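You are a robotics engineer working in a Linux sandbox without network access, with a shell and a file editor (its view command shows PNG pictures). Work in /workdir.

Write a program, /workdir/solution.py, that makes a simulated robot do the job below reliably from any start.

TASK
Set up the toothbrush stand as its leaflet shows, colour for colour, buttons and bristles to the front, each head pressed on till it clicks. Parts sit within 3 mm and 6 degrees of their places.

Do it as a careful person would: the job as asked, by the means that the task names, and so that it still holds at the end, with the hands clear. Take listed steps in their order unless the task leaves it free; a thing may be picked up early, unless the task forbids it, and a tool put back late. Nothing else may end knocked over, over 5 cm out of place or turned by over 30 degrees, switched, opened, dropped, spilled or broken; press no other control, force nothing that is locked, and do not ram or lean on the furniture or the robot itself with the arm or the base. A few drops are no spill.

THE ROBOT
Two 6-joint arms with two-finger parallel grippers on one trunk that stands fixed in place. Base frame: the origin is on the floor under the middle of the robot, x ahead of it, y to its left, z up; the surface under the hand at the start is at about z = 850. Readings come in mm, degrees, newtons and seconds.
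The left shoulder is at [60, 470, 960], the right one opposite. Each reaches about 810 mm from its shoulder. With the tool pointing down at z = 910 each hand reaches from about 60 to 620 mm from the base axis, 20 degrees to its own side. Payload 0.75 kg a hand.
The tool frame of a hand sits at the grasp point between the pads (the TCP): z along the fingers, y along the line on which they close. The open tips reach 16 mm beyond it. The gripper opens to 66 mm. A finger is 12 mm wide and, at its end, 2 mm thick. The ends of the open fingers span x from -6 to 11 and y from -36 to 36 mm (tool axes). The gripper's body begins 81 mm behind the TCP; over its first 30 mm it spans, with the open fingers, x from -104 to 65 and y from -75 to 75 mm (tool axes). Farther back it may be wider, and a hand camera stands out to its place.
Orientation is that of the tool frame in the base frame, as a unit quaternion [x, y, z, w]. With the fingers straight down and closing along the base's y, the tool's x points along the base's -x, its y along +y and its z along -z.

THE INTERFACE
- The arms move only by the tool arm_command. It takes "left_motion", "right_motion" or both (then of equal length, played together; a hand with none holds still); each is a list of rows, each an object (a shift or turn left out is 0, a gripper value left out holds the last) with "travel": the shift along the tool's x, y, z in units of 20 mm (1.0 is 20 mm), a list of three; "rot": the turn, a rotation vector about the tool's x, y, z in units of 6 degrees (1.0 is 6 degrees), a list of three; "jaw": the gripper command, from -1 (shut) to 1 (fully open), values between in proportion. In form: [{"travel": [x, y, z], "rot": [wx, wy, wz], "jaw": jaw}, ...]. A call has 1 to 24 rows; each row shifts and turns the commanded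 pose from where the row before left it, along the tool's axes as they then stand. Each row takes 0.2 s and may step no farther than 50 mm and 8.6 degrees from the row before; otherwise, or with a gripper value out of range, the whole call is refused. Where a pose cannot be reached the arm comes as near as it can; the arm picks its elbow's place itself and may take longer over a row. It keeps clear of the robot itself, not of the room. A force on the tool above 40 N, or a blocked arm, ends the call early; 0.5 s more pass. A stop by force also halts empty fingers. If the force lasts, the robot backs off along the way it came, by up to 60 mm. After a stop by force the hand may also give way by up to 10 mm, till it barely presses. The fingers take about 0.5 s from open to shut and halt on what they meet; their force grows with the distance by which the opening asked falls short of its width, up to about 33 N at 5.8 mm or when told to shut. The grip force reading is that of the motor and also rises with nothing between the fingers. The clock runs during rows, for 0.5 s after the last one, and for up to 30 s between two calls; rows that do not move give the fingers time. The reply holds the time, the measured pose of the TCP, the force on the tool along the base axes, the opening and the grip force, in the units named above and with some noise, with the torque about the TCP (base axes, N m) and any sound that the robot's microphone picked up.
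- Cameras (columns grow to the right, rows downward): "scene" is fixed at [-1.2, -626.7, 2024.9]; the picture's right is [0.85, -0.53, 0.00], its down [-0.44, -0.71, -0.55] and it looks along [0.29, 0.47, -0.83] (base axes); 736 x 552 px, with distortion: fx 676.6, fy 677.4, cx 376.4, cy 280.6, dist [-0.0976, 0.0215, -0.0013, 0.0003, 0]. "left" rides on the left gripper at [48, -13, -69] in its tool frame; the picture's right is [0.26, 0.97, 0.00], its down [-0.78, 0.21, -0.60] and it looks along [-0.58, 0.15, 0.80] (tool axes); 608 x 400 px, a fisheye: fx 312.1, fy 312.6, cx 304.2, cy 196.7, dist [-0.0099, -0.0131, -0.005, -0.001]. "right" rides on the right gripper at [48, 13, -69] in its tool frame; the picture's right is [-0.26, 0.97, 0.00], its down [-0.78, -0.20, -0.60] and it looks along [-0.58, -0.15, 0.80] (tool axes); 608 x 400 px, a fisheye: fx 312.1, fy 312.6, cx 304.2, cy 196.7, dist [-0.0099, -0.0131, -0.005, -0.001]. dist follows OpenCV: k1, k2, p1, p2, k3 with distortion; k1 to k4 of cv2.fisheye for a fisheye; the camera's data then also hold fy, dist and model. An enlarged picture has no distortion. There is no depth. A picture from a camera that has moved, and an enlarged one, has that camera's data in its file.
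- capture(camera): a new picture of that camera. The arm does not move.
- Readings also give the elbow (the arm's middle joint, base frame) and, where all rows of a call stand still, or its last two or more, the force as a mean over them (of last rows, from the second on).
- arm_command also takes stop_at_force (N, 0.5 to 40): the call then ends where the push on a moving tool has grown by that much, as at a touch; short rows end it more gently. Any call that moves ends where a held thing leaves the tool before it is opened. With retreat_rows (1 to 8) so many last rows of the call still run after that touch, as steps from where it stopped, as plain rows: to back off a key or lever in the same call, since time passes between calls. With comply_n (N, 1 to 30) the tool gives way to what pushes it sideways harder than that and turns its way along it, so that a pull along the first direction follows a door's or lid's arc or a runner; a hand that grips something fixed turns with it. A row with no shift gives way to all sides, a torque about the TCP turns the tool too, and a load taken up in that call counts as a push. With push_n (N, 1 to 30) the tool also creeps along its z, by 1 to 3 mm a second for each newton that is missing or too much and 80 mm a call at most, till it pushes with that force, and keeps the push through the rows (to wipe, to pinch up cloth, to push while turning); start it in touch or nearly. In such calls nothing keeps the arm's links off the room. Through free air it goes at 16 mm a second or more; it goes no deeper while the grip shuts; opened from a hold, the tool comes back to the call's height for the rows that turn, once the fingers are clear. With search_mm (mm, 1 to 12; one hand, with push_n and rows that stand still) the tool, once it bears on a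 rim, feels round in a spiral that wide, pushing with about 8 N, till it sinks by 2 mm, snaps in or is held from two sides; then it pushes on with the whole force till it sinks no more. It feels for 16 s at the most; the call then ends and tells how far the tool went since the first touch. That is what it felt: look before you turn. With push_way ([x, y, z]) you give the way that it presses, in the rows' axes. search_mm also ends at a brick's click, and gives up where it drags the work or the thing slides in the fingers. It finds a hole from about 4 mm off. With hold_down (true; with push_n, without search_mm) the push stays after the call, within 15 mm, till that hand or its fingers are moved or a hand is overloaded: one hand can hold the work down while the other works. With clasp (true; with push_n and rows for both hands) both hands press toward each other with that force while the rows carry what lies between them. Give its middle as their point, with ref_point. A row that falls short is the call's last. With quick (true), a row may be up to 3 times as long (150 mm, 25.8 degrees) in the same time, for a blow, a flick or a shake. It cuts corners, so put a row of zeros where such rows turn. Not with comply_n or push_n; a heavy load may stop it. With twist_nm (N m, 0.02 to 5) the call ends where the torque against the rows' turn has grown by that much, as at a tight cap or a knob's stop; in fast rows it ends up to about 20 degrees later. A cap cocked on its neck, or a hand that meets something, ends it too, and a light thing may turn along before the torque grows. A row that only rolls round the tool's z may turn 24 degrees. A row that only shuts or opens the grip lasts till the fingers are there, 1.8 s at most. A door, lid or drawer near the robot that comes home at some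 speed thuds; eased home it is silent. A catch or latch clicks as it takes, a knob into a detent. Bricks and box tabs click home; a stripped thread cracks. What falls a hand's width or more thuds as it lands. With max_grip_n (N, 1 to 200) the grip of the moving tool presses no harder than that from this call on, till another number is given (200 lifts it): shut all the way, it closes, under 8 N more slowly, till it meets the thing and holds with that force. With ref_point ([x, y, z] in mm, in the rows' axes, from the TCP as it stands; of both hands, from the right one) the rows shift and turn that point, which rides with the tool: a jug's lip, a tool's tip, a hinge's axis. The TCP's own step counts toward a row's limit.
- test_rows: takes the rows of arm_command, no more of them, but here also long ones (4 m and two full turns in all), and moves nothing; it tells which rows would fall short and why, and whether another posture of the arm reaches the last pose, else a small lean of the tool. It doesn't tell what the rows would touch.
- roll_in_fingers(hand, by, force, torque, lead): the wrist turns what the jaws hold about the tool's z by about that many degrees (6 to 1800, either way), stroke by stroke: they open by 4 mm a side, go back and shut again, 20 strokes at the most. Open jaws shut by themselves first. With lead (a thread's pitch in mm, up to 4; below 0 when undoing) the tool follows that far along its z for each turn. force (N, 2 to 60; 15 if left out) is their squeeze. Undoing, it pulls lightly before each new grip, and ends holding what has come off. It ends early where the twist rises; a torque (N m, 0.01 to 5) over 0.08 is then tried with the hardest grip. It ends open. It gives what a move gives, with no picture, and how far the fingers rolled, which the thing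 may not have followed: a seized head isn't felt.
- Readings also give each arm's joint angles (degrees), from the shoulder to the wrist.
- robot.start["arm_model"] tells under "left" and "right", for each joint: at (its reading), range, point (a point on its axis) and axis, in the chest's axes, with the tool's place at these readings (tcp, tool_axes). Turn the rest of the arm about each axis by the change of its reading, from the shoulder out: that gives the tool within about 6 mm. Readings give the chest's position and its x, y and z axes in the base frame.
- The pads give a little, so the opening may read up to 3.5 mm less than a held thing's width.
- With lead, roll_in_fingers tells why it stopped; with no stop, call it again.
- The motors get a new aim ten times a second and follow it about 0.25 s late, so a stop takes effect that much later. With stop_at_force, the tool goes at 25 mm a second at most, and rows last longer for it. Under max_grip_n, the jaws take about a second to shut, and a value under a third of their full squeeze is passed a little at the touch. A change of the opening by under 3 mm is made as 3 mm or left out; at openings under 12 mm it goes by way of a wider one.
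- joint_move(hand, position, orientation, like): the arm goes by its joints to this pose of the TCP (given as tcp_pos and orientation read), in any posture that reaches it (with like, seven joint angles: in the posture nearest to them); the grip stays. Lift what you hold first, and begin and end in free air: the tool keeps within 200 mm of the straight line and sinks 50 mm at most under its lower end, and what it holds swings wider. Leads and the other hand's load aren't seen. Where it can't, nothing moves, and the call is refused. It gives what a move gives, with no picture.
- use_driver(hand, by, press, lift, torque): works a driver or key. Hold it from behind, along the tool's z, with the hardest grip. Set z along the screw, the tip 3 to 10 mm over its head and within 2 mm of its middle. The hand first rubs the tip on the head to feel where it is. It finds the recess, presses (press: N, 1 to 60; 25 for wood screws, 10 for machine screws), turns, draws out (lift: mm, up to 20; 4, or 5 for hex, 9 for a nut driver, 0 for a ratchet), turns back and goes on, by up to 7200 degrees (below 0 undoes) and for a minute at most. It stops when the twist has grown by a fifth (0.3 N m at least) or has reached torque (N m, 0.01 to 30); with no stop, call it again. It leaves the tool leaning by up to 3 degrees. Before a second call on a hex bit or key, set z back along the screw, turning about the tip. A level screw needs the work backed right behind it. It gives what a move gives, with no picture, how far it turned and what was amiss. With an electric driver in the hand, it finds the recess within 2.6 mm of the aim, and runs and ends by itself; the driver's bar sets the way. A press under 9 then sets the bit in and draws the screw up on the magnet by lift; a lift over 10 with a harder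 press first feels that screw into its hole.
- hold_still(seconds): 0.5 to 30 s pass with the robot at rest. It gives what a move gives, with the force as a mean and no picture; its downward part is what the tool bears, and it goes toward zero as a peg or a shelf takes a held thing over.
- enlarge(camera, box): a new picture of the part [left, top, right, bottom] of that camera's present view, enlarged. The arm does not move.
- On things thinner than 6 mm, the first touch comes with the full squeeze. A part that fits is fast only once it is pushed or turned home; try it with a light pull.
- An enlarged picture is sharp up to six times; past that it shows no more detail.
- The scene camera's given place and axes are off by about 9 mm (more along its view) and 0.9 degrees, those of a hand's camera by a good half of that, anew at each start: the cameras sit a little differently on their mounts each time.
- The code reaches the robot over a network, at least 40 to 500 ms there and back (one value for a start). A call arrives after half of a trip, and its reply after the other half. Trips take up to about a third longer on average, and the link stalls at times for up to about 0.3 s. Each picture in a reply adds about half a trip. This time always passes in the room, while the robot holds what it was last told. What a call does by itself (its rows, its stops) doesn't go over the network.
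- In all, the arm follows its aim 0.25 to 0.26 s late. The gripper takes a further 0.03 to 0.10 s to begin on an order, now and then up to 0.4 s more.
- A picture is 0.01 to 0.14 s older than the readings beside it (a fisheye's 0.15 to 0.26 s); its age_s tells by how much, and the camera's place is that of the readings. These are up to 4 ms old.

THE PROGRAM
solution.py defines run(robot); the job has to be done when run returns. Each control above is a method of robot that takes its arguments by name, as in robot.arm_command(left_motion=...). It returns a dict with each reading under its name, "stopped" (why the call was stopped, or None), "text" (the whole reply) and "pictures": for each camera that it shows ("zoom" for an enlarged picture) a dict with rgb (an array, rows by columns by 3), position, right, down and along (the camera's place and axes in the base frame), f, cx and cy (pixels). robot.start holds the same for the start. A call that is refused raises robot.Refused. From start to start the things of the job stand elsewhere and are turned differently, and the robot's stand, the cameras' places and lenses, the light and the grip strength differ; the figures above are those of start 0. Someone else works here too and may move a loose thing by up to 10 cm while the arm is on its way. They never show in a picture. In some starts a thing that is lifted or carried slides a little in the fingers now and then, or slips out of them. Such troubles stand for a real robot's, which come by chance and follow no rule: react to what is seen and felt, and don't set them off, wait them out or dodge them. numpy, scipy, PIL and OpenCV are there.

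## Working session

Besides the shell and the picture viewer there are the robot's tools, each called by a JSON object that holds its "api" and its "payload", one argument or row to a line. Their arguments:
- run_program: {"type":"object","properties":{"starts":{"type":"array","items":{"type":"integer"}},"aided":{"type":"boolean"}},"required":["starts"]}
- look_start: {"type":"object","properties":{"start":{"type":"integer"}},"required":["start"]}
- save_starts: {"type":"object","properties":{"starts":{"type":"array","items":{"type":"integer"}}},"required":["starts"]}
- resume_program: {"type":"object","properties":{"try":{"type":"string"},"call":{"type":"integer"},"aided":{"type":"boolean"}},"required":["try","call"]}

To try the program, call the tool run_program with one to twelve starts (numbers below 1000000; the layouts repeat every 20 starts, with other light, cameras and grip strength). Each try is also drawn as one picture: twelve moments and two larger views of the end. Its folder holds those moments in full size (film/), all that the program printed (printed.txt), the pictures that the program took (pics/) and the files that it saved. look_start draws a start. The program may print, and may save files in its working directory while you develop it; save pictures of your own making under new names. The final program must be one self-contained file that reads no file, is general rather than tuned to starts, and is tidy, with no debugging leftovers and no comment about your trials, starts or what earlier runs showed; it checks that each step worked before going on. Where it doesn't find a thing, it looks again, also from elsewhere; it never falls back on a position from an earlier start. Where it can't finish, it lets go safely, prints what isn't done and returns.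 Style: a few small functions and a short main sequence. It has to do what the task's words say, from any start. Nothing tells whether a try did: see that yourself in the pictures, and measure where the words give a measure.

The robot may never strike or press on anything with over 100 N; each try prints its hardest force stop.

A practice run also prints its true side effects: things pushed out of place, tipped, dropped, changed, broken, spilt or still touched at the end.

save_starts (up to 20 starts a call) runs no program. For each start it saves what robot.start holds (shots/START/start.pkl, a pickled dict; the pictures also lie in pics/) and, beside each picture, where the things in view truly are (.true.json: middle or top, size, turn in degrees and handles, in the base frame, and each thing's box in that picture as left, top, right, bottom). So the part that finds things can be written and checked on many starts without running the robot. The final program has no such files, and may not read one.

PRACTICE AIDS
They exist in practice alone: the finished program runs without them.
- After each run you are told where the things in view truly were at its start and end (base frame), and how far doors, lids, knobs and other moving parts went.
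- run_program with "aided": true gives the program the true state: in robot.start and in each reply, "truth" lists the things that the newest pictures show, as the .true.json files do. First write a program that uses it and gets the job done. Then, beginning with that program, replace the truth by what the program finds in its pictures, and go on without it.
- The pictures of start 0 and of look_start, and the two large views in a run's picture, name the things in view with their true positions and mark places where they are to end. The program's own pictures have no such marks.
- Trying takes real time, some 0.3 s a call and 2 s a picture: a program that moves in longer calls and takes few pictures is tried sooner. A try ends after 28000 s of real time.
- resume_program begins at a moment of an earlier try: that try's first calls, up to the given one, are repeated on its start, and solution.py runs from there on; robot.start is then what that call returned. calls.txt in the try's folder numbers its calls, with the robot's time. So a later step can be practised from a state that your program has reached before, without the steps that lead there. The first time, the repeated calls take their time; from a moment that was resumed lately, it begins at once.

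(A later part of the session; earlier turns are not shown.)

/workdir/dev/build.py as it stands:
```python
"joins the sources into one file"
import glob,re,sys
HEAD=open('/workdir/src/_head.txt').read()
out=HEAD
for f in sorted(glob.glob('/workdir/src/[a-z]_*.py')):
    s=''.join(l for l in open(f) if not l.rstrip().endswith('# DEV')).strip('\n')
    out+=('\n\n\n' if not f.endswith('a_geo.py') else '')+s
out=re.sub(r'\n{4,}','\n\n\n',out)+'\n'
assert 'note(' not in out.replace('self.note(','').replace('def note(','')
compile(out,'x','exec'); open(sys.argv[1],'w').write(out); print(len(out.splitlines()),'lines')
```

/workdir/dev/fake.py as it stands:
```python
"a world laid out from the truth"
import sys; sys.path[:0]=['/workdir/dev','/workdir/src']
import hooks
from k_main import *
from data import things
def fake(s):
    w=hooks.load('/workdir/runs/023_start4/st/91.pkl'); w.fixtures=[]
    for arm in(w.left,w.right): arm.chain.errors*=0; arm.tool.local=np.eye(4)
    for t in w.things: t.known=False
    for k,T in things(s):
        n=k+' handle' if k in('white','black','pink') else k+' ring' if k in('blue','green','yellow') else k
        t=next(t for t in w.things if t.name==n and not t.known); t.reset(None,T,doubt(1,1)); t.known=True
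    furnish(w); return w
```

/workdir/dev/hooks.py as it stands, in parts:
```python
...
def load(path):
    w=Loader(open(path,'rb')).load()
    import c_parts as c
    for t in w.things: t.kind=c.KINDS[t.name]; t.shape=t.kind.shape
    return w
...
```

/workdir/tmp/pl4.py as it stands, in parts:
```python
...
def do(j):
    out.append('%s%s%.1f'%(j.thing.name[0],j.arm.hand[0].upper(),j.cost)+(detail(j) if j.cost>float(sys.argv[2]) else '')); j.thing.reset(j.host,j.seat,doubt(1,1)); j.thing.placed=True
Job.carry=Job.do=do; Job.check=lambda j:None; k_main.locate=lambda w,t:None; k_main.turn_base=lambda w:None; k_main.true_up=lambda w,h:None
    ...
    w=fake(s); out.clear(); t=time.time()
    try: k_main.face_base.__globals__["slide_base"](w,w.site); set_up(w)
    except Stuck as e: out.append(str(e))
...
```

```bash
cd /workdir; export OMP_NUM_THREADS=1 OPENBLAS_NUM_THREADS=1; sed -i 's/for t in w.things: t.known=False/for t in w.things: t.known=False; t.failed_grips=[]/' dev/fake.py; (python tmp/pl4.py "range(10)" 7 > tmp/p1.txt 2>&1 & python tmp/pl4.py "range(10,20)" 7 > tmp/p2.txt 2>&1; wait); cat tmp/p1.txt tmp/p2.txt | cut -c1-420
```

```text
0 bL1.6 bL1.3 bL1.3 bL1.3 bL1.3 bL1.3 the bar can't be put in its place 2s
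1 bL1.4 bL1.3 bL1.3 bL1.3 bL1.3 bL1.3 the bar can't be put in its place 2s
2 bL2.1 bL1.3 bL1.3 bL1.3 bL1.3 bL1.3 the bar can't be put in its place 2s
3 bL1.3 bR1.3 bR1.3 bR1.3 bR1.3 bR1.3 the bar can't be put in its place 2s
4 bL1.4 bL1.3 bL1.3 bL1.3 bL1.3 bL1.3 the bar can't be put in its place 2s
5 bL2.2 bL1.3 bL1.3 bL1.3 bL1.3 bL1.3 the bar can't be put in its place 2s
6 bL1.5 bL1.3 bL1.3 bL1.3 bL1.3 bL1.3 the bar can't be put in its place 2s
7 bL1.6 bL1.3 bL1.3 bL1.3 bL1.3 bL1.3 the bar can't be put in its place 2s
8 bL1.6 bL1.3 bL1.3 bL1.3 bL1.3 bL1.3 the bar can't be put in its place 2s
9 bL1.6 bL1.3 bL1.3 bL1.3 bL1.3 bL1.3 the bar can't be put in its place 2s
10 the bar is out of reach 0s
11 the bar is out of reach 0s
12 bL1.4 bL1.3 bL1.3 bL1.3 bL1.3 bL1.3 the bar can't be put in its place 2s
13 bL1.6 bL1.3 bL1.3 bL1.3 bL1.3 bL1.3 the bar can't be put in its place 2s
14 bL2.1 bL1.3 bL1.3 bL1.3 bL1.3 bL1.3 the bar can't be put in its place 2s
15 bL1.3 bR1.3 bR1.3 bR1.3 bR1.3 bR1.3 the bar can't be put in its place 2s
16 bL1.0 bL1.3 bL1.3 bL1.3 bL1.3 bL1.3 the bar can't be put in its place 2s
17 bL1.6 bL1.3 bL1.3 bL1.3 bL1.3 bL1.3 the bar can't be put in its place 2s
18 bL1.4 bR1.3 bR1.3 bR1.3 bR1.3 bR1.3 the bar can't be put in its place 2s
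19 bL1.9 bL1.3 bL1.3 bL1.3 bL1.3 bL1.3 the bar can't be put in its place 2s
```

```bash
cd /workdir; export OMP_NUM_THREADS=1 OPENBLAS_NUM_THREADS=1; sed -i 's/j.thing.placed=True$/j.thing.placed=j.host is not None; return True/; s/try: k_main.face_base.__globals__\["slide_base"\](w,w.site); set_up(w)/try: face_base(w); set_up(w)/' tmp/pl4.py; (python tmp/pl4.py "range(10)" 7 > tmp/p1.txt 2>&1 & python tmp/pl4.py "range(10,20)" 7 > tmp/p2.txt 2>&1; wait); cat tmp/p1.txt tmp/p2.txt | cut -c1-420
```

```text
0 bL1.6 pL0.2 wL0.2 bL0.7 gL0.8 yL0.6 bL0.6 hR2.2 hR3.4 hR2.3 cR0.7 cR0.3 cR0.5 cR0.3 tR3.5 fR0.5 22s
1 bL1.4 pL0.2 wL0.2 bL0.7 gL0.8 yL0.6 bL0.6 hR2.2 hR3.4 hR5.4 cR0.4 cR0.5 cR0.4 cR0.3 tR0.9 fR0.7 21s
2 bL2.1 pL0.2 wL0.2 bL0.6 gL0.6 yL0.6 bL0.6 hL2.3 hR4.1 hR5.6 cR0.4 cL1.9 cR0.9 cL0.8 cR0.8 cR0.6 tR1.0 fR0.5 24s
3 bL1.3 pL0.2 wL0.3 bL1.2 gL1.6 yL0.6 bL0.6 hR2.2 hR2.3 hR2.6 cR0.5 cR0.6 cR0.4 cR0.3 tR4.2 fR0.5 20s
4 bL1.4 pL0.2 wL0.2 bL0.8 gL1.3 yL0.6 bL0.6 hR2.2 hR2.3 hR2.2 cR0.8 cR0.3 cR3.7 cR0.3 tR2.1 fR0.8 18s
5 bL2.2 pL0.2 wL0.2 bL0.7 gL0.6 yL0.6 bL0.6 hR2.2 hR2.3 hR2.0 cR1.2 cR0.3 cR1.2 cR0.4 tR2.5 fR0.7 19s
6 bL1.5 pL0.2 wL0.2 bL0.9 gL1.4 yL0.6 bL0.6 hR1.9 hR1.9 hR1.9 cR1.2 cR3.6 cR2.9 cR0.3 tR5.2 fR0.5 18s
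7 bL1.6 pL0.2 wL0.3 bL1.0 gL2.3 yL0.7 bL0.6 hR2.2 hR2.9 hR2.2 cR6.9 cR0.7 cR0.8 cR0.5 tR2.8 fR0.7 30s
8 bL1.6 pL0.2 wL0.2 bL0.7 gL0.8 yL0.6 bL0.6 hL2.2 hR1.9 hR2.9 cR4.6 cR2.2 cR1.6 cR0.4 tR3.0 fR0.7 19s
9 bL1.6 pL0.2 wL0.2 bL0.7 gL0.7 yL0.6 bL0.6 hR2.5 hR4.6 hR2.0 cR3.0 cR1.3 cR1.1 cR0.3 tR2.7 fR0.5 19s
10 bL1.2 bL1.4 pL0.2 wL0.2 bL0.8 gL1.3 yL0.6 bL0.6 hR2.2 hR2.5 hR2.6 cR1.3 cR1.2 cR1.9 cR0.3 tR2.3 fR0.5 19s
11 bL1.8 bL2.1 pL0.2 wL0.2 bL0.7 gL0.6 yL0.6 bL0.6 hL2.4 hR0.7 hR2.3 hR0.5 hR2.3 cR4.4 cR0.8 cR1.6 cR0.2 cR0.4 tR0.8 fR0.9 29s
12 bL1.4 pL0.2 wL0.2 bL0.7 gL0.6 yL0.6 bL0.6 hR2.2 hR2.2 hR2.0 cR1.4 cR0.7 cR0.5 cR0.3 tR2.9 fR0.6 23s
13 bL1.6 pL0.2 wL0.2 bL0.8 gL1.3 yL0.6 bL0.6 hR2.1 hR2.2 hR2.6 cR0.9 cR0.5 cR0.3 cR0.3 tR0.8 fR0.5 18s
14 bL2.1 pL0.2 wL0.2 bL0.7 gL0.7 yL0.6 bL0.6 hR2.6 hR2.1 hR2.0 cR3.5 cR2.4 cR1.9 cR0.3 tR1.2 fR0.6 18s
15 bL1.3 pL0.2 wL0.2 bL2.0 gL2.6 yL0.7 bL0.6 hR2.2 hR2.2 hR2.6 cR0.4 cR0.4 cR0.6 cR0.3 tR0.8 fR0.5 20s
16 bL1.0 pL0.2 wL0.2 bL0.6 gL0.6 yL0.6 bL0.6 hR2.5 hR2.2 hR2.1 cR1.9 cR4.8 cR7.0 cR0.3 tR1.6 fR0.7 38s
17 bL1.6 pL0.2 wL0.2 bL0.8 gL1.3 yL0.6 bL0.6 hR2.2 hR3.8 hR2.5 cR1.0 cR0.3 cR1.0 cR0.3 tR0.8 fR0.5 18s
18 bL1.4 pL0.2 wL0.2 bL0.7 gL0.9 yL0.6 bL0.6 hR2.2 hR2.3 hR2.2 cR0.4 cR0.4 cR0.4 cR0.3 tR4.7 fR0.7 21s
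19 bL1.9 pL0.2 wL0.2 bL0.7 gL0.7 yL0.6 bL0.6 hR2.6 hR2.1 hR2.3 hR1.7 hR2.2 cR3.5 cR0.5 cR2.9 cR0.3 tR0.8 fR0.8 21s
```

```bash
cd /workdir; cat solution.py; grep -c "see_tufts" src/*.py; python dev/build.py tmp/sol.py; ls runs | tail -2
```

```text
import os; os.environ['OMP_NUM_THREADS']=os.environ['OPENBLAS_NUM_THREADS']='1'
import sys; sys.path[:0]=['/workdir/dev','/workdir/src']
import hooks,traceback,k_main
RESUME=None
def run(robot):
    try: k_main.run(hooks.restore(robot,RESUME) if RESUME else hooks.Rec(robot))
    except Exception as e:
        note('FAIL',traceback.format_exc()); print('FAIL',repr(e))
src/a_geo.py:0
src/b_solid.py:0
src/c_parts.py:0
src/d_see.py:0
src/e_arm.py:0
src/f_world.py:1
src/g_plan.py:0
src/h_survey.py:0
src/i_base.py:0
src/j_pick.py:1
src/k_main.py:1
1815 lines
043_start55
044_start54
```

{"api": "run_program", "payload": {
  "starts": [67,76,62,79,68,61],
  "aided": true
}}

```text
start 67: the program ran to its end; ended at 2448 s after 1595 calls; force stops 0; side effects: none; picture: runs/045_start67/film.png
truly, at the start (base frame, mm): toothbrush stand base middle [496.0, -10.0, 869.0], turned -143.0 degrees; brush holder bar middle [416.0, 268.0, 864.0], turned -94.0 degrees; white toothbrush handle middle [489.0, 253.0, 937.0], turned -69.0 degrees; blue ring middle [560.0, 181.0, 865.0], turned -94.0 degrees; bristle cover middle [471.0, -374.0, 867.0], turned -75.0 degrees; black toothbrush handle middle [484.0, 185.0, 937.0], turned -124.0 degrees; yellow ring middle [569.0, 316.0, 865.0], turned -94.0 degrees; bristle cover middle [408.0, -376.0, 867.0], turned 51.0 degrees; pink toothbrush handle middle [493.0, 321.0, 937.0], turned -84.0 degrees; green ring middle [565.0, 248.0, 865.0], turned -94.0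 degrees; bristle cover middle [498.0, -281.0, 867.0], turned -41.0 degrees; rinse cup middle [584.0, -221.0, 895.0], turned -137.0 degrees; mint toothpaste tube middle [566.0, -314.0, 917.0], turned -95.0 degrees; purple floss box middle [472.0, -197.0, 879.0], turned -164.0 degrees; sonic brush head middle [420.0, -207.0, 893.0], turned -115.0 degrees; sonic brush head middle [414.0, -268.0, 893.0], turned -80.0 degrees
truly, at the end (base frame, mm): toothbrush stand base middle [412.0, -8.0, 869.0], turned -86.0 degrees; brush holder bar middle [440.0, -6.0, 881.0], turned -86.0 degrees; white toothbrush handle middle [436.0, 59.0, 954.0], turned -83.0 degrees; blue ring middle [436.0, 59.0, 1012.0], turned 167.0 degrees; bristle cover middle [437.0, -7.0, 1083.0], turned -178.0 degrees; black toothbrush handle middle [441.0, -6.0, 954.0], turned -86.0 degrees; yellow ring middle [440.0, -6.0, 1012.0], turned 1.0 degrees; bristle cover middle [433.0, 59.0, 1083.0], turned -86.0 degrees; pink toothbrush handle middle [445.0, -70.0, 954.0], turned -84.0 degrees; green ring middle [444.0, -70.0, 1012.0], turned -60.0 degrees; bristle cover middle [442.0, -68.0, 1083.0], turned 4.0 degrees; rinse cup middle [378.0, 69.0, 912.0], turned -101.0 degrees; mint toothpaste tube middle [382.0, -10.0, 934.0], turned -87.0 degrees; purple floss box middle [388.0, -85.0, 896.0], turned 95.0 degrees; sonic brush head middle [435.0, 59.0, 1055.0], turned -86.0 degrees; sonic brush head middle [443.0, -70.0, 1055.0], turned -85.0 degrees
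Once more: the pink handle doesn't go in.
The stand is set up.

start 76: the program ran to its end; ended at 687 s after 416 calls; force stops 0; side effects: none; picture: runs/045_start76/film.png
truly, at the start (base frame, mm): toothbrush stand base middle [384.0, -4.0, 869.0], turned 16.0 degrees; brush holder bar middle [318.0, 328.0, 864.0], turned -82.0 degrees; white toothbrush handle middle [393.0, 302.0, 937.0], turned -61.0 degrees; blue ring middle [473.0, 239.0, 865.0], turned -86.0 degrees; bristle cover middle [403.0, -204.0, 867.0], turned -131.0 degrees; black toothbrush handle middle [397.0, 234.0, 937.0], turned -116.0 degrees; yellow ring middle [464.0, 375.0, 865.0], turned -86.0 degrees; bristle cover middle [309.0, -359.0, 867.0], turned 61.0 degrees; pink toothbrush handle middle [388.0, 370.0, 937.0], turned -76.0 degrees; green ring middle [468.0, 307.0, 865.0], turned -86.0 degrees; bristle cover middle [472.0, -157.0, 867.0], turned -153.0 degrees; rinse cup middle [402.0, -148.0, 895.0], turned 80.0 degrees; mint toothpaste tube middle [494.0, -229.0, 917.0], turned -104.0 degrees; purple floss box middle [407.0, -339.0, 879.0], turned 91.0 degrees; sonic brush head middle [315.0, -158.0, 893.0], turned -113.0 degrees; sonic brush head middle [312.0, -219.0, 893.0], turned -78.0 degrees
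truly, at the end (base frame, mm): toothbrush stand base middle [314.0, 39.0, 869.0], turned -91.0 degrees; brush holder bar middle [341.0, 38.0, 881.0], turned -90.0 degrees; white toothbrush handle middle [342.0, 103.0, 954.0], turned -89.0 degrees; blue ring middle [473.0, 239.0, 865.0], turned -86.0 degrees; bristle cover middle [403.0, -204.0, 867.0], turned -131.0 degrees; black toothbrush handle middle [398.0, 234.0, 937.0], turned -119.0 degrees; yellow ring middle [463.0, 375.0, 865.0], turned -86.0 degrees; bristle cover middle [309.0, -359.0, 867.0], turned 61.0 degrees; pink toothbrush handle middle [341.0, -26.0, 954.0], turned -90.0 degrees; green ring middle [468.0, 307.0, 865.0], turned -86.0 degrees; bristle cover middle [472.0, -157.0, 867.0], turned -153.0 degrees; rinse cup middle [402.0, -148.0, 895.0], turned 80.0 degrees; mint toothpaste tube middle [494.0, -229.0, 917.0], turned -104.0 degrees; purple floss box middle [407.0, -339.0, 879.0], turned 91.0 degrees; sonic brush head middle [315.0, -158.0, 893.0], turned -113.0 degrees; sonic brush head middle [312.0, -219.0, 893.0], turned -78.0 degrees
Once more: the left arm was stopped on its way.
Stopped: the black handle has slipped out.
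Not in place: cup, tube, floss, black handle, blue ring, yellow ring, green ring, head, cover, head, cover, head, cover

start 62: the program ran to its end; ended at 2246 s after 1434 calls; force stops 0; side effects: none; picture: runs/045_start62/film.png
truly, at the start (base frame, mm): toothbrush stand base middle [453.0, 39.0, 869.0], turned -6.0 degrees; brush holder bar middle [410.0, 382.0, 864.0], turned -85.0 degrees; white toothbrush handle middle [485.0, 378.0, 937.0], turned -60.0 degrees; blue ring middle [566.0, 316.0, 865.0], turned -85.0 degrees; bristle cover middle [580.0, -297.0, 867.0], turned 93.0 degrees; black toothbrush handle middle [490.0, 310.0, 937.0], turned -115.0 degrees; yellow ring middle [555.0, 452.0, 865.0], turned -85.0 degrees; bristle cover middle [464.0, -151.0, 867.0], turned 105.0 degrees; pink toothbrush handle middle [479.0, 446.0, 937.0], turned -75.0 degrees; green ring middle [561.0, 384.0, 865.0], turned -85.0 degrees; bristle cover middle [451.0, -313.0, 867.0], turned -64.0 degrees; rinse cup middle [532.0, -103.0, 895.0], turned -30.0 degrees; mint toothpaste tube middle [506.0, -204.0, 917.0], turned -158.0 degrees; purple floss box middle [520.0, -262.0, 879.0], turned -102.0 degrees; sonic brush head middle [414.0, -118.0, 893.0], turned -104.0 degrees; sonic brush head middle [420.0, -178.0, 893.0], turned -69.0 degrees
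truly, at the end (base frame, mm): toothbrush stand base middle [404.0, 82.0, 869.0], turned -84.0 degrees; brush holder bar middle [432.0, 86.0, 881.0], turned -84.0 degrees; white toothbrush handle middle [425.0, 150.0, 954.0], turned -83.0 degrees; blue ring middle [425.0, 150.0, 1012.0], turned 180.0 degrees; bristle cover middle [422.0, 149.0, 1083.0], turned -85.0 degrees; black toothbrush handle middle [433.0, 86.0, 954.0], turned -83.0 degrees; yellow ring middle [432.0, 85.0, 1012.0], turned -69.0 degrees; bristle cover middle [437.0, 22.0, 1083.0], turned -174.0 degrees; pink toothbrush handle middle [439.0, 21.0, 954.0], turned -83.0 degrees; green ring middle [440.0, 21.0, 1012.0], turned -82.0 degrees; bristle cover middle [429.0, 85.0, 1083.0], turned 96.0 degrees; rinse cup middle [366.0, 157.0, 912.0], turned 6.0 degrees; mint toothpaste tube middle [374.0, 80.0, 934.0], turned -83.0 degrees; purple floss box middle [383.0, 5.0, 896.0], turned -84.0 degrees; sonic brush head middle [423.0, 150.0, 1055.0], turned -83.0 degrees; sonic brush head middle [438.0, 21.0, 1055.0], turned -85.0 degrees
The stand is set up.

start 79: the program ran to its end; ended at 1129 s after 705 calls; force stops 0; side effects: none; picture: runs/045_start79/film.png
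truly, at the start (base frame, mm): toothbrush stand base middle [443.0, 54.0, 869.0], turned 81.0 degrees; brush holder bar middle [361.0, 336.0, 864.0], turned -89.0 degrees; white toothbrush handle middle [435.0, 328.0, 937.0], turned -64.0 degrees; blue ring middle [513.0, 262.0, 865.0], turned -89.0 degrees; bristle cover middle [406.0, -243.0, 867.0], turned 88.0 degrees; black toothbrush handle middle [437.0, 260.0, 937.0], turned -119.0 degrees; bristle cover middle [495.0, -359.0, 867.0], turned 81.0 degrees; pink toothbrush handle middle [434.0, 396.0, 937.0], turned -79.0 degrees; bristle cover middle [378.0, -339.0, 867.0], turned 10.0 degrees; rinse cup middle [522.0, -180.0, 895.0], turned -90.0 degrees; mint toothpaste tube middle [438.0, -362.0, 917.0], turned -7.0 degrees; purple floss box middle [546.0, -352.0, 879.0], turned 24.0 degrees; sonic brush head middle [366.0, -171.0, 893.0], turned -110.0 degrees; sonic brush head middle [366.0, -232.0, 893.0], turned -75.0 degrees; sonic brush head middle [367.0, -293.0, 893.0], turned -50.0 degrees; brush head tray middle [450.0, -260.0, 860.0], turned -90.0 degrees
truly, at the end (base frame, mm): toothbrush stand base middle [347.0, 25.0, 869.0], turned -82.0 degrees; brush holder bar middle [375.0, 28.0, 881.0], turned -82.0 degrees; white toothbrush handle middle [365.0, 92.0, 954.0], turned -83.0 degrees; blue ring middle [513.0, 262.0, 865.0], turned -89.0 degrees; bristle cover middle [406.0, -243.0, 867.0], turned 88.0 degrees; black toothbrush handle middle [374.0, 28.0, 954.0], turned -83.0 degrees; yellow ring middle [509.0, 398.0, 865.0], turned -89.0 degrees; bristle cover middle [495.0, -359.0, 867.0], turned 81.0 degrees; pink toothbrush handle middle [385.0, -36.0, 954.0], turned -82.0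 degrees; green ring middle [386.0, -38.0, 1017.0], turned -88.0 degrees; bristle cover middle [378.0, -339.0, 867.0], turned 10.0 degrees; rinse cup middle [522.0, -180.0, 895.0], turned -90.0 degrees; mint toothpaste tube middle [438.0, -362.0, 917.0], turned -7.0 degrees; purple floss box middle [546.0, -352.0, 879.0], turned 24.0 degrees; sonic brush head middle [366.0, -171.0, 893.0], turned -110.0 degrees; sonic brush head middle [366.0, -232.0, 893.0], turned -75.0 degrees
Once more: the green ring isn't in its place.
Stopped: the green ring isn't clearly to be seen.
Not in place: cup, tube, floss, blue ring, yellow ring, green ring, head, cover, head, cover, head, cover

start 68: the program ran to its end; ended at 835 s after 475 calls; force stops 0; side effects: none; picture: runs/045_start68/film.png
truly, at the start (base frame, mm): toothbrush stand base middle [456.0, -4.0, 869.0], turned 14.0 degrees; brush holder bar middle [367.0, 305.0, 864.0], turned -89.0 degrees; white toothbrush handle middle [442.0, 297.0, 937.0], turned -64.0 degrees; blue ring middle [519.0, 230.0, 865.0], turned -89.0 degrees; bristle cover middle [431.0, -213.0, 867.0], turned -69.0 degrees; black toothbrush handle middle [443.0, 229.0, 937.0], turned -119.0 degrees; yellow ring middle [516.0, 366.0, 865.0], turned -89.0 degrees; bristle cover middle [409.0, -258.0, 867.0], turned -177.0 degrees; pink toothbrush handle middle [440.0, 365.0, 937.0], turned -79.0 degrees; green ring middle [518.0, 298.0, 865.0], turned -89.0 degrees; bristle cover middle [458.0, -307.0, 867.0], turned 120.0 degrees; rinse cup middle [535.0, -152.0, 895.0], turned 171.0 degrees; mint toothpaste tube middle [519.0, -254.0, 917.0], turned -86.0 degrees; purple floss box middle [539.0, -315.0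, 879.0], turned 4.0 degrees; sonic brush head middle [358.0, -171.0, 893.0], turned -106.0 degrees; sonic brush head middle [362.0, -232.0, 893.0], turned -71.0 degrees
truly, at the end (base frame, mm): toothbrush stand base middle [369.0, 26.0, 869.0], turned -91.0 degrees; brush holder bar middle [397.0, 25.0, 881.0], turned -91.0 degrees; white toothbrush handle middle [398.0, 91.0, 954.0], turned -94.0 degrees; blue ring middle [518.0, 230.0, 865.0], turned -89.0 degrees; bristle cover middle [431.0, -213.0, 867.0], turned -69.0 degrees; black toothbrush handle middle [397.0, 25.0, 954.0], turned -93.0 degrees; yellow ring middle [516.0, 366.0, 865.0], turned -89.0 degrees; bristle cover middle [409.0, -258.0, 867.0], turned -177.0 degrees; pink toothbrush handle middle [396.0, -40.0, 954.0], turned -90.0 degrees; green ring middle [540.0, 233.0, 859.0], turned -3.0 degrees; bristle cover middle [458.0, -307.0, 867.0], turned 120.0 degrees; rinse cup middle [535.0, -152.0, 895.0], turned 171.0 degrees; mint toothpaste tube middle [519.0, -254.0, 917.0], turned -86.0 degrees; sonic brush head middle [358.0, -171.0, 893.0], turned -106.0 degrees; sonic brush head middle [362.0, -232.0, 893.0], turned -71.0 degrees; sonic brush head middle [366.0, -293.0, 893.0], turned -46.0 degrees
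Once more: the left arm was stopped on its way.
Stopped: the green ring has slipped out.
Not in place: cup, tube, floss, blue ring, yellow ring, green ring, head, cover, head, cover, head, cover

start 61: the program ran to its end; ended at 2268 s after 1335 calls; force stops 0; side effects: none; picture: runs/045_start61/film.png
truly, at the start (base frame, mm): toothbrush stand base middle [393.0, -8.0, 869.0], turned 17.0 degrees; brush holder bar middle [316.0, 264.0, 864.0], turned -92.0 degrees; white toothbrush handle middle [389.0, 252.0, 937.0], turned -67.0 degrees; blue ring middle [463.0, 181.0, 865.0], turned -92.0 degrees; bristle cover middle [359.0, -325.0, 867.0], turned -98.0 degrees; black toothbrush handle middle [387.0, 184.0, 937.0], turned -122.0 degrees; yellow ring middle [467.0, 317.0, 865.0], turned -92.0 degrees; bristle cover middle [338.0, -386.0, 867.0], turned 114.0 degrees; pink toothbrush handle middle [391.0, 320.0, 937.0], turned -82.0 degrees; green ring middle [465.0, 249.0, 865.0], turned -92.0 degrees; rinse cup middle [460.0, -237.0, 895.0], turned -92.0 degrees; mint toothpaste tube middle [407.0, -394.0, 917.0], turned 133.0 degrees; purple floss box middle [299.0, -427.0, 879.0], turned -175.0 degrees; sonic brush head middle [305.0, -224.0, 893.0], turned -112.0 degrees; sonic brush head middle [303.0, -285.0, 893.0], turned -77.0 degrees; sonic brush head middle [302.0, -346.0, 893.0], turned -52.0 degrees
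truly, at the end (base frame, mm): toothbrush stand base middle [315.0, -20.0, 869.0], turned -89.0 degrees; brush holder bar middle [343.0, -19.0, 881.0], turned -89.0 degrees; white toothbrush handle middle [342.0, 46.0, 954.0], turned -89.0 degrees; blue ring middle [342.0, 46.0, 1012.0], turned 179.0 degrees; bristle cover middle [340.0, -19.0, 1083.0], turned -89.0 degrees; black toothbrush handle middle [343.0, -19.0, 954.0], turned -87.0 degrees; yellow ring middle [343.0, -19.0, 1012.0], turned -8.0 degrees; bristle cover middle [342.0, -84.0, 1083.0], turned -88.0 degrees; pink toothbrush handle middle [345.0, -84.0, 954.0], turned -89.0 degrees; green ring middle [346.0, -84.0, 1012.0], turned -105.0 degrees; bristle cover middle [339.0, 46.0, 1083.0], turned 2.0 degrees; rinse cup middle [285.0, 58.0, 912.0], turned -70.0 degrees; mint toothpaste tube middle [285.0, -20.0, 934.0], turned 93.0 degrees; purple floss box middle [286.0, -96.0, 896.0], turned 91.0 degrees; sonic brush head middle [340.0, 46.0, 1055.0], turned -88.0 degrees; sonic brush head middle [342.0, -19.0, 1055.0], turned -89.0 degrees
The stand is set up.
```

```bash
cd /workdir; for s in 76 68; do echo == $s; tail -32 runs/045_start$s/log.txt | grep -v "^  File\|^    " | cut -c1-230 | tail -17; done
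```

```text
== 76

Traceback (most recent call last):
g_plan.Lost: the black handle has slipped out

[410] !! arm_command stopped in row 10 (left hand): the force on the tool changed by as much as was asked; the commanded pose now lies on the row's line, as far along as the tool got
[411] rest [-0.  -0.   0.1]
[413]   go [ 375.  246. 1075.] miss [-0.7  0.2  1.1] dq [ 0.04 -0.22  0.05 -0.2   0.02  0.23] F [ 0.  1. -2.] w 66.0 
[414]   go [ 262.  490. 1190.] miss [-0.3 -0.6 -0. ] dq [-0.23 -0.24  0.19  0.09 -0.23 -0.14] F [-1. -2. -2.] w 66.0 
[416]   go [ 256. -492. 1188.] miss [ 1.1 -0.9  1.5] dq [-0.94 -0.01 -0.25  0.74 -0.27 -1.44] F [-0.  1.  1.] w 66.0 
== 68

Traceback (most recent call last):
g_plan.Lost: the green ring has slipped out

[468] !! arm_command stopped in row 8 (left hand): the force on the tool changed by as much as was asked; the commanded pose now lies on the row's line, as far along as the tool got
[469] rest [-0.4 -0.2  0.3]
[471]   go [518. 336. 929.] miss [ 1.2 -0.4  0. ] dq [-0.05  0.04 -0.03 -0.2  -0.31 -0.02] F [ 1. -1. -2.] w 65.5 
[473]   go [ 256.  484. 1191.] miss [-0.9 -0.3 -0.1] dq [ 0.01 -0.22  0.16 -0.05 -0.04  0.31] F [-0. -0. -1.] w 65.5 
[475]   go [ 259. -486. 1189.] miss [-3.5  1.6  2.3] dq [ 0.05 -0.83  0.11  0.28  0.06  0.06] F [ 1. -0.  4.] w 39.2 
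```

```bash
cd /workdir; awk '/plan green ring/{f=1} f' runs/045_start79/log.txt | grep -v "  go \|^  File\|^    " | cut -c1-260 | head -50
```

```text
[636] plan green ring left 0.6 (((0, 4.8, 35, 0), (1, 4.8, 35, 0)), 0)
[640] view 141 l blueR .85/.68/s1.0/z2 greeR .95/.82/s1.0/z0
[642] view 142 l blueR .89/.71/s1.0/z1 greeR .98/.78/s1.0/z1
[646] grip 20.5 22
[648]   spy green [511, 331, 900] y-91 t1 d35
[648] view 143 l greeR .98/.63/s.8/z1
[648] held [ 0.5  1.1  2.  -0.2 -0.1  0.1]
[653]   spy green [386, -34, 1067] y-82 t0 d420
[653] view 144 l pinkH .74/.88/s.4/z1 tube .84/.59/s.4/z1 cup .83/.83/s1.0/z1 head .85/.93/s.5/z0 head .80/.83/s1.0/z1 head .73/.84/s.8/z0 flos 1.00/.42/s.4/z0 cove .94/.75/s1.0/z0 cove .98/.70/s.4/z0 cove .81/.34/s.4/z0 greeR .97/.68/s.8/z2
[654] view 145 r whitH .88/.87/s.5/z1 blacH .93/.65/s.6/z1 pinkH .90/.74/s.7/z1 tube .94/.63/s1.0/z2 cup .89/.86/s1.0/z1 head .93/.85/s1.0/z1 head .98/.78/s.4/z0 head .95/.80/s.8/z1 cove .85/.74/s.8/z0 cove .99/.76/s.5/z0 cove 1.00/.76/s1.0/z0 greeR .58/.51/s.
[665] lower [-1.4  0.8 28.9] [-2.2 -0.6 25.7] [-2.3 -1.  21.3] [-2.5 -0.8 18.2] [-1.7 -1.2 13.7] [-2.2 -0.9  9.2] [-0.6  1.1 11.3] [-0.9  0.9  7.2]
[666]   spy green [385, -35, 1031] y-83 t1 d36
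[666] view 146 l pinkH .80/.68/s.5/z1 tube .82/.93/s.6/z1 cup .98/.87/s.9/z1 head .99/.91/s.2/z1 head .84/.91/s1.0/z2 head .75/.94/s.4/z1 cove .92/.48/s.3/z0 greeR .96/.72/s.8/z4
[667] view 147 r pinkH .74/.87/s.3/z2 greeR .93/.83/s.2/z3
[667] rel [-1.8 -0.1 18.1 -0.3 -0.9 -0.6]
[687] lower [-2.  -0.5  7.6] [-1.9  0.7  7.7] [ 0.  -0.   6.7] [ 0.4 -0.3  4.9] [ 0.5 -0.4  3.8] [ 0.1 -0.7 -2.1] [ 0.4 -0.7 -4.3]
[687] lower
[687] down [ 0.6 -0.5  4.7 -0.  -1.3 -0.1] [ 1.9 -3.6  3.5]
[688]   spy green [384, -37, 1017] y-82 t1 d14
[688] view 148 l blacH .88/.82/s.0/z0 pinkH .88/.85/s.4/z1 tube .96/.91/s.4/z1 cup .95/.88/s.8/z1 head .89/.78/s.1/z0 head .84/.91/s1.0/z1 head .86/.89/s.2/z1 greeR .97/.66/s.7/z1
[689] view 149 r pinkH .77/.64/s.2/z2 greeR .94/.82/s.3/z2
[689] rel [ 0.4 -0.4  4.8  0.2 -1.9  0.5]
[692] lower [ 0.9 -0.5 -4.2] [ 0.9 -0.5 -4.2] [ 1.3 -0.4 -4. ]
[696]   spy green [386, -38, 1017] y-88 t27 d2
[696] view 150 l pinkH .74/.51/s.5/z1 tube .94/.67/s1.0/z1 cup .86/.87/s1.0/z1 head .94/.92/s.2/z0 head .81/.82/s1.0/z1 head .61/.94/s.6/z0 flos 1.00/.78/s.5/z1 cove .71/.10/s.3/z0 cove .98/.59/s.5/z0 cove .97/.75/s1.0/z0 greeR .43/.36/s.9/z1
[697] view 151 l pinkH .69/.73/s.5/z1 tube .97/.75/s.7/z1 cup .98/.86/s.5/z1 head .95/.91/s.2/z1 head .82/.90/s1.0/z2 head .73/.95/s.6/z1 flos .92/.79/s.4/z1 cove .50/.09/s.3/z0 cove .91/.73/s.5/z1 cove 1.00/.82/s1.0/z0 greeR .34/.34/s.9/z1
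[698] view 152 r pinkH .71/.41/s.4/z1 greeR .26/.50/s.9/z2
[698] rel [ 0.  0.  0. -0. -0. -0.]
[698] END green ring False False [ 0.  0.  0. -0. -0. -0.]
[698] TRUE green ring at [ 67.8  29.9 167. ] yaw 0 tilt 27 | est [ 65.1  28.3 162.5] yaw 0.0 age 0
[698] LOST the green ring isn't in its place
[702] view 153 r whitH .91/.84/s.5/z1 blacH .97/.65/s.5/z1 pinkH .78/.63/s.6/z1 tube .92/.58/s1.0/z1 cup .86/.88/s1.0/z1 head .95/.85/s1.0/z0 head .98/.77/s.4/z0 head .89/.75/s.8/z0 cove .90/.75/s.8/z0 cove .99/.71/s.5/z0 cove 1.00/.73/s1.0/z0 greeR .47/.63/s.
[703] view 154 r whitH .90/.84/s.5/z1 blacH .95/.66/s.5/z1 pinkH .81/.64/s.6/z1 tube .93/.61/s1.0/z1 cup .85/.88/s1.0/z1 head .95/.84/s1.0/z0 head .98/.77/s.4/z0 head .89/.76/s.8/z0 cove .90/.75/s.8/z0 cove .99/.71/s.5/z0 cove 1.00/.73/s1.0/z0 greeR .48/.43/s.
[703] MOVED green ring False [ 386.6  -35.7 1007.8]
[703] FAIL Traceback (most recent call last):
g_plan.Stuck: the green ring isn't clearly to be seen
```

```bash
cd /workdir; awk '/plan black handle/{f=1} f' runs/045_start76/log.txt | grep -v "^  File\|^    " | cut -c1-220 | head -24; echo; awk '/plan green ring/{f=1} f' runs/045_start68/log.txt | grep -v "^  File\|^    " | cut -c1-220 | head -22; python - <<'EOF'
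import pickle
def calls(d):
    f=open(d+'/log.pkl','rb')
    while 1:
        try: yield pickle.load(f)
        except EOFError: return
for s in (76,68):
    for i,(n,kw,r) in enumerate(calls(f'/workdir/runs/045_start{s}')):
        if r['stopped']: print(s,i+1,n,len(kw.get('left_motion',[])),r['stopped'],r['left_gripper_width'],r['left_gripper_force'],[l for l in r['text'].splitlines() if 'hear' in l])
EOF
```

```text
[394] plan black handle left 0.7 (((0, 114, 30, 90), (1, 114, 30, 90)), 0)
[396]   go [ 376.  243. 1017.] miss [-1.7  0.6  0.3] dq [-0.22 -0.38  0.36  0.34 -0.03 -0.55] F [-2.  2. -1.] w 41.5 
[397] view 108 l blacH .92/.83/s.8/z1 bar .98/.50/s.1/z0 whitH .99/.95/s.3/z1 blacH .92/.80/s.9/z1 cove 1.00/.75/s.9/z0 blueR .91/.59/s.7/z1 yellR .93/.30/s1.0/z1 greeR .94/.60/s1.0/z0
[398]   go [386. 237. 997.] miss [ 0.2 -0.8  1.4] dq [ 0.1  -0.03 -0.23 -0.55  0.1   0.45] F [ 0. -0.  1.] w 41.5 
[399] view 109 l whitH .95/.94/s.2/z1 blacH .94/.82/s.9/z1 cup 1.00/.24/s.1/z0 cove 1.00/.64/s.7/z0 blueR .91/.59/s.6/z0 yellR .94/.32/s1.0/z1 greeR .92/.57/s1.0/z0
[400]   go [396. 232. 978.] miss [0.8 0.2 0.8] dq [-0.01  0.03 -0.18  0.32  0.16 -0.37] F [-0.  0.  2.] w 41.5 
[401]   go [396. 232. 978.] miss [ 0.1 -0.1 -0.6] dq [-0.07  0.04  0.1   0.29 -0.18 -0.45] F [ 4. -2.  0.] w 41.5 
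[402] grip 27.0 27.8
[403]   go [ 396.  233. 1012.] miss [-1.2  1.2 -2.2] dq [ 0.12 -0.1   0.44 -0.27 -0.13  0.55] F [ 0. -0. -3.] w 26.8 
[404]   spy black [397, 235, 956] y-115 t1 d19
[404] slid black handle 0.52 0.94 0.89 [  1.2  -7.8 -11.4  -4.7  -0.7   2.8]
[404] view 110 l whitH .98/.88/s.2/z0 blacH .52/.48/s.8/z3 cove 1.00/.73/s1.0/z0 blueR .94/.66/s.4/z0 yellR .92/.32/s1.0/z1 greeR .93/.60/s1.0/z0
[404] held [ -0.5   0.2 -13.6  -0.5   0.4   2.8]
[405] !! arm_command stopped in row 5 (left hand): the held thing left the tool; the commanded pose is now the measured one
[406] rest [-0.2  0.3 -0.4]
[406]   go [ 335.   40. 1052.] miss [ 73.1 184.   13.4] dq [ 29.73 -25.26  30.2  -21.12 -21.27  54.53] F [-1.  0. -2.] w 3.2 
[406] LOST the left arm was stopped on its way
[407]   go [ 394.  235. 1034.] miss [ 1.5 -0.9  1.1] dq [-0.15  0.15 -0.25  0.52 -0.16 -0.7 ] F [ 3. -1.  0.] w 3.2 
[409]   go [279. 142. 956.] miss [ 5.3 -3.  -1.8] dq [-0.53 -0.11  0.5  -0.11 -0.19 -0.23] F [-0.  0.  1.] w 66.0 
[409] FAIL Traceback (most recent call last):
g_plan.Stuck: the left arm was stopped on its way

During handling of the above exception, another exception occurred:


[451] plan green ring left 1.2 (((0, 4.8, 40, 10), (1, 4.8, 40, 70)), 60)
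[454]   go [517. 333. 918.] miss [ 1.  -1.8  1.5] dq [-0.08  0.25 -0.52 -0.26  0.52  0.5 ] F [-3.  0. -1.] w 35.8 
[455] view 116 l base .89/.67/s.1/z1 blueR .89/.78/s.9/z1 yellR .96/.54/s.3/z1 greeR .99/.75/s1.0/z0
[456]   go [519. 319. 900.] miss [ 0.5 -1.4  0.6] dq [-0.08  0.16 -0.27 -0.19  0.24  0.94] F [-1. -0.  1.] w 35.8 
[457] view 117 l base 1.00/.50/s.1/z1 blueR .90/.80/s1.0/z1 yellR .87/.63/s.5/z1 greeR 1.00/.66/s1.0/z0
[458]   go [522. 306. 883.] miss [ 0.2 -0.  -0.5] dq [ 0.11  0.22 -0.11 -0.31  0.26  0.53] F [-3.  0.  2.] w 35.8 
[459] grip 21.0 22
[460]   go [522. 304. 918.] miss [ 0.9  0.  -0. ] dq [ 0.03  0.14 -0.21 -0.04  0.04  0.04] F [ 0. -1. -2.] w 21.0 
[461]   spy green [519, 297, 901] y-89 t0 d36
[461] view 118 l base .74/.76/s.4/z1 blueR 1.00/.86/s.3/z1 greeR 1.00/.49/s.8/z1
[461] held [-0.1 -0.6  0.5  0.5  0.1  0. ]
[462] !! arm_command stopped in row 11 (left hand): the held thing left the tool; the commanded pose is now the measured one heard: thud
[463] rest [ 0.8 -0.2 -0.1]
[463]   go [ 393.  -29. 1073.] miss [125.3 334.1  62.6] dq [ 59.65 -14.63  13.54 -65.74  17.98 117.91] F [ 4. -0.  2.] w 0.0 
[463] LOST the left arm was stopped on its way
[464]   go [523. 305. 936.] miss [ 0.9 -0.9  3.6] dq [-0.03 -0.24 -0.22 -0.23  0.09  0.09] F [ 2. -0.  0.] w 0.0 
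[466]   go [326. 189. 933.] miss [ 5.8 -1.7 -0.5] dq [-0.5   0.29 -0.44  0.05  0.03 -0.74] F [ -2. -11.  -0.] w 39.2 
[466] FAIL Traceback (most recent call last):
g_plan.Stuck: the left arm was stopped on its way

During handling of the above exception, another exception occurred:

76 405 arm_command 24 stopped in row 5 (left hand): the held thing left the tool; the commanded pose is now the measured one 3.2 32.6 []
76 410 arm_command 24 stopped in row 10 (left hand): the force on the tool changed by as much as was asked; the commanded pose now lies on the row's line, as far along as the tool got 3.2 32.4 []
68 462 arm_command 24 stopped in row 11 (left hand): the held thing left the tool; the commanded pose is now the measured one 0.0 25.7 ['heard: thud']
68 468 arm_command 16 stopped in row 8 (left hand): the force on the tool changed by as much as was asked; the commanded pose now lies on the row's line, as far along as the tool got 0.0 25.7 []
```

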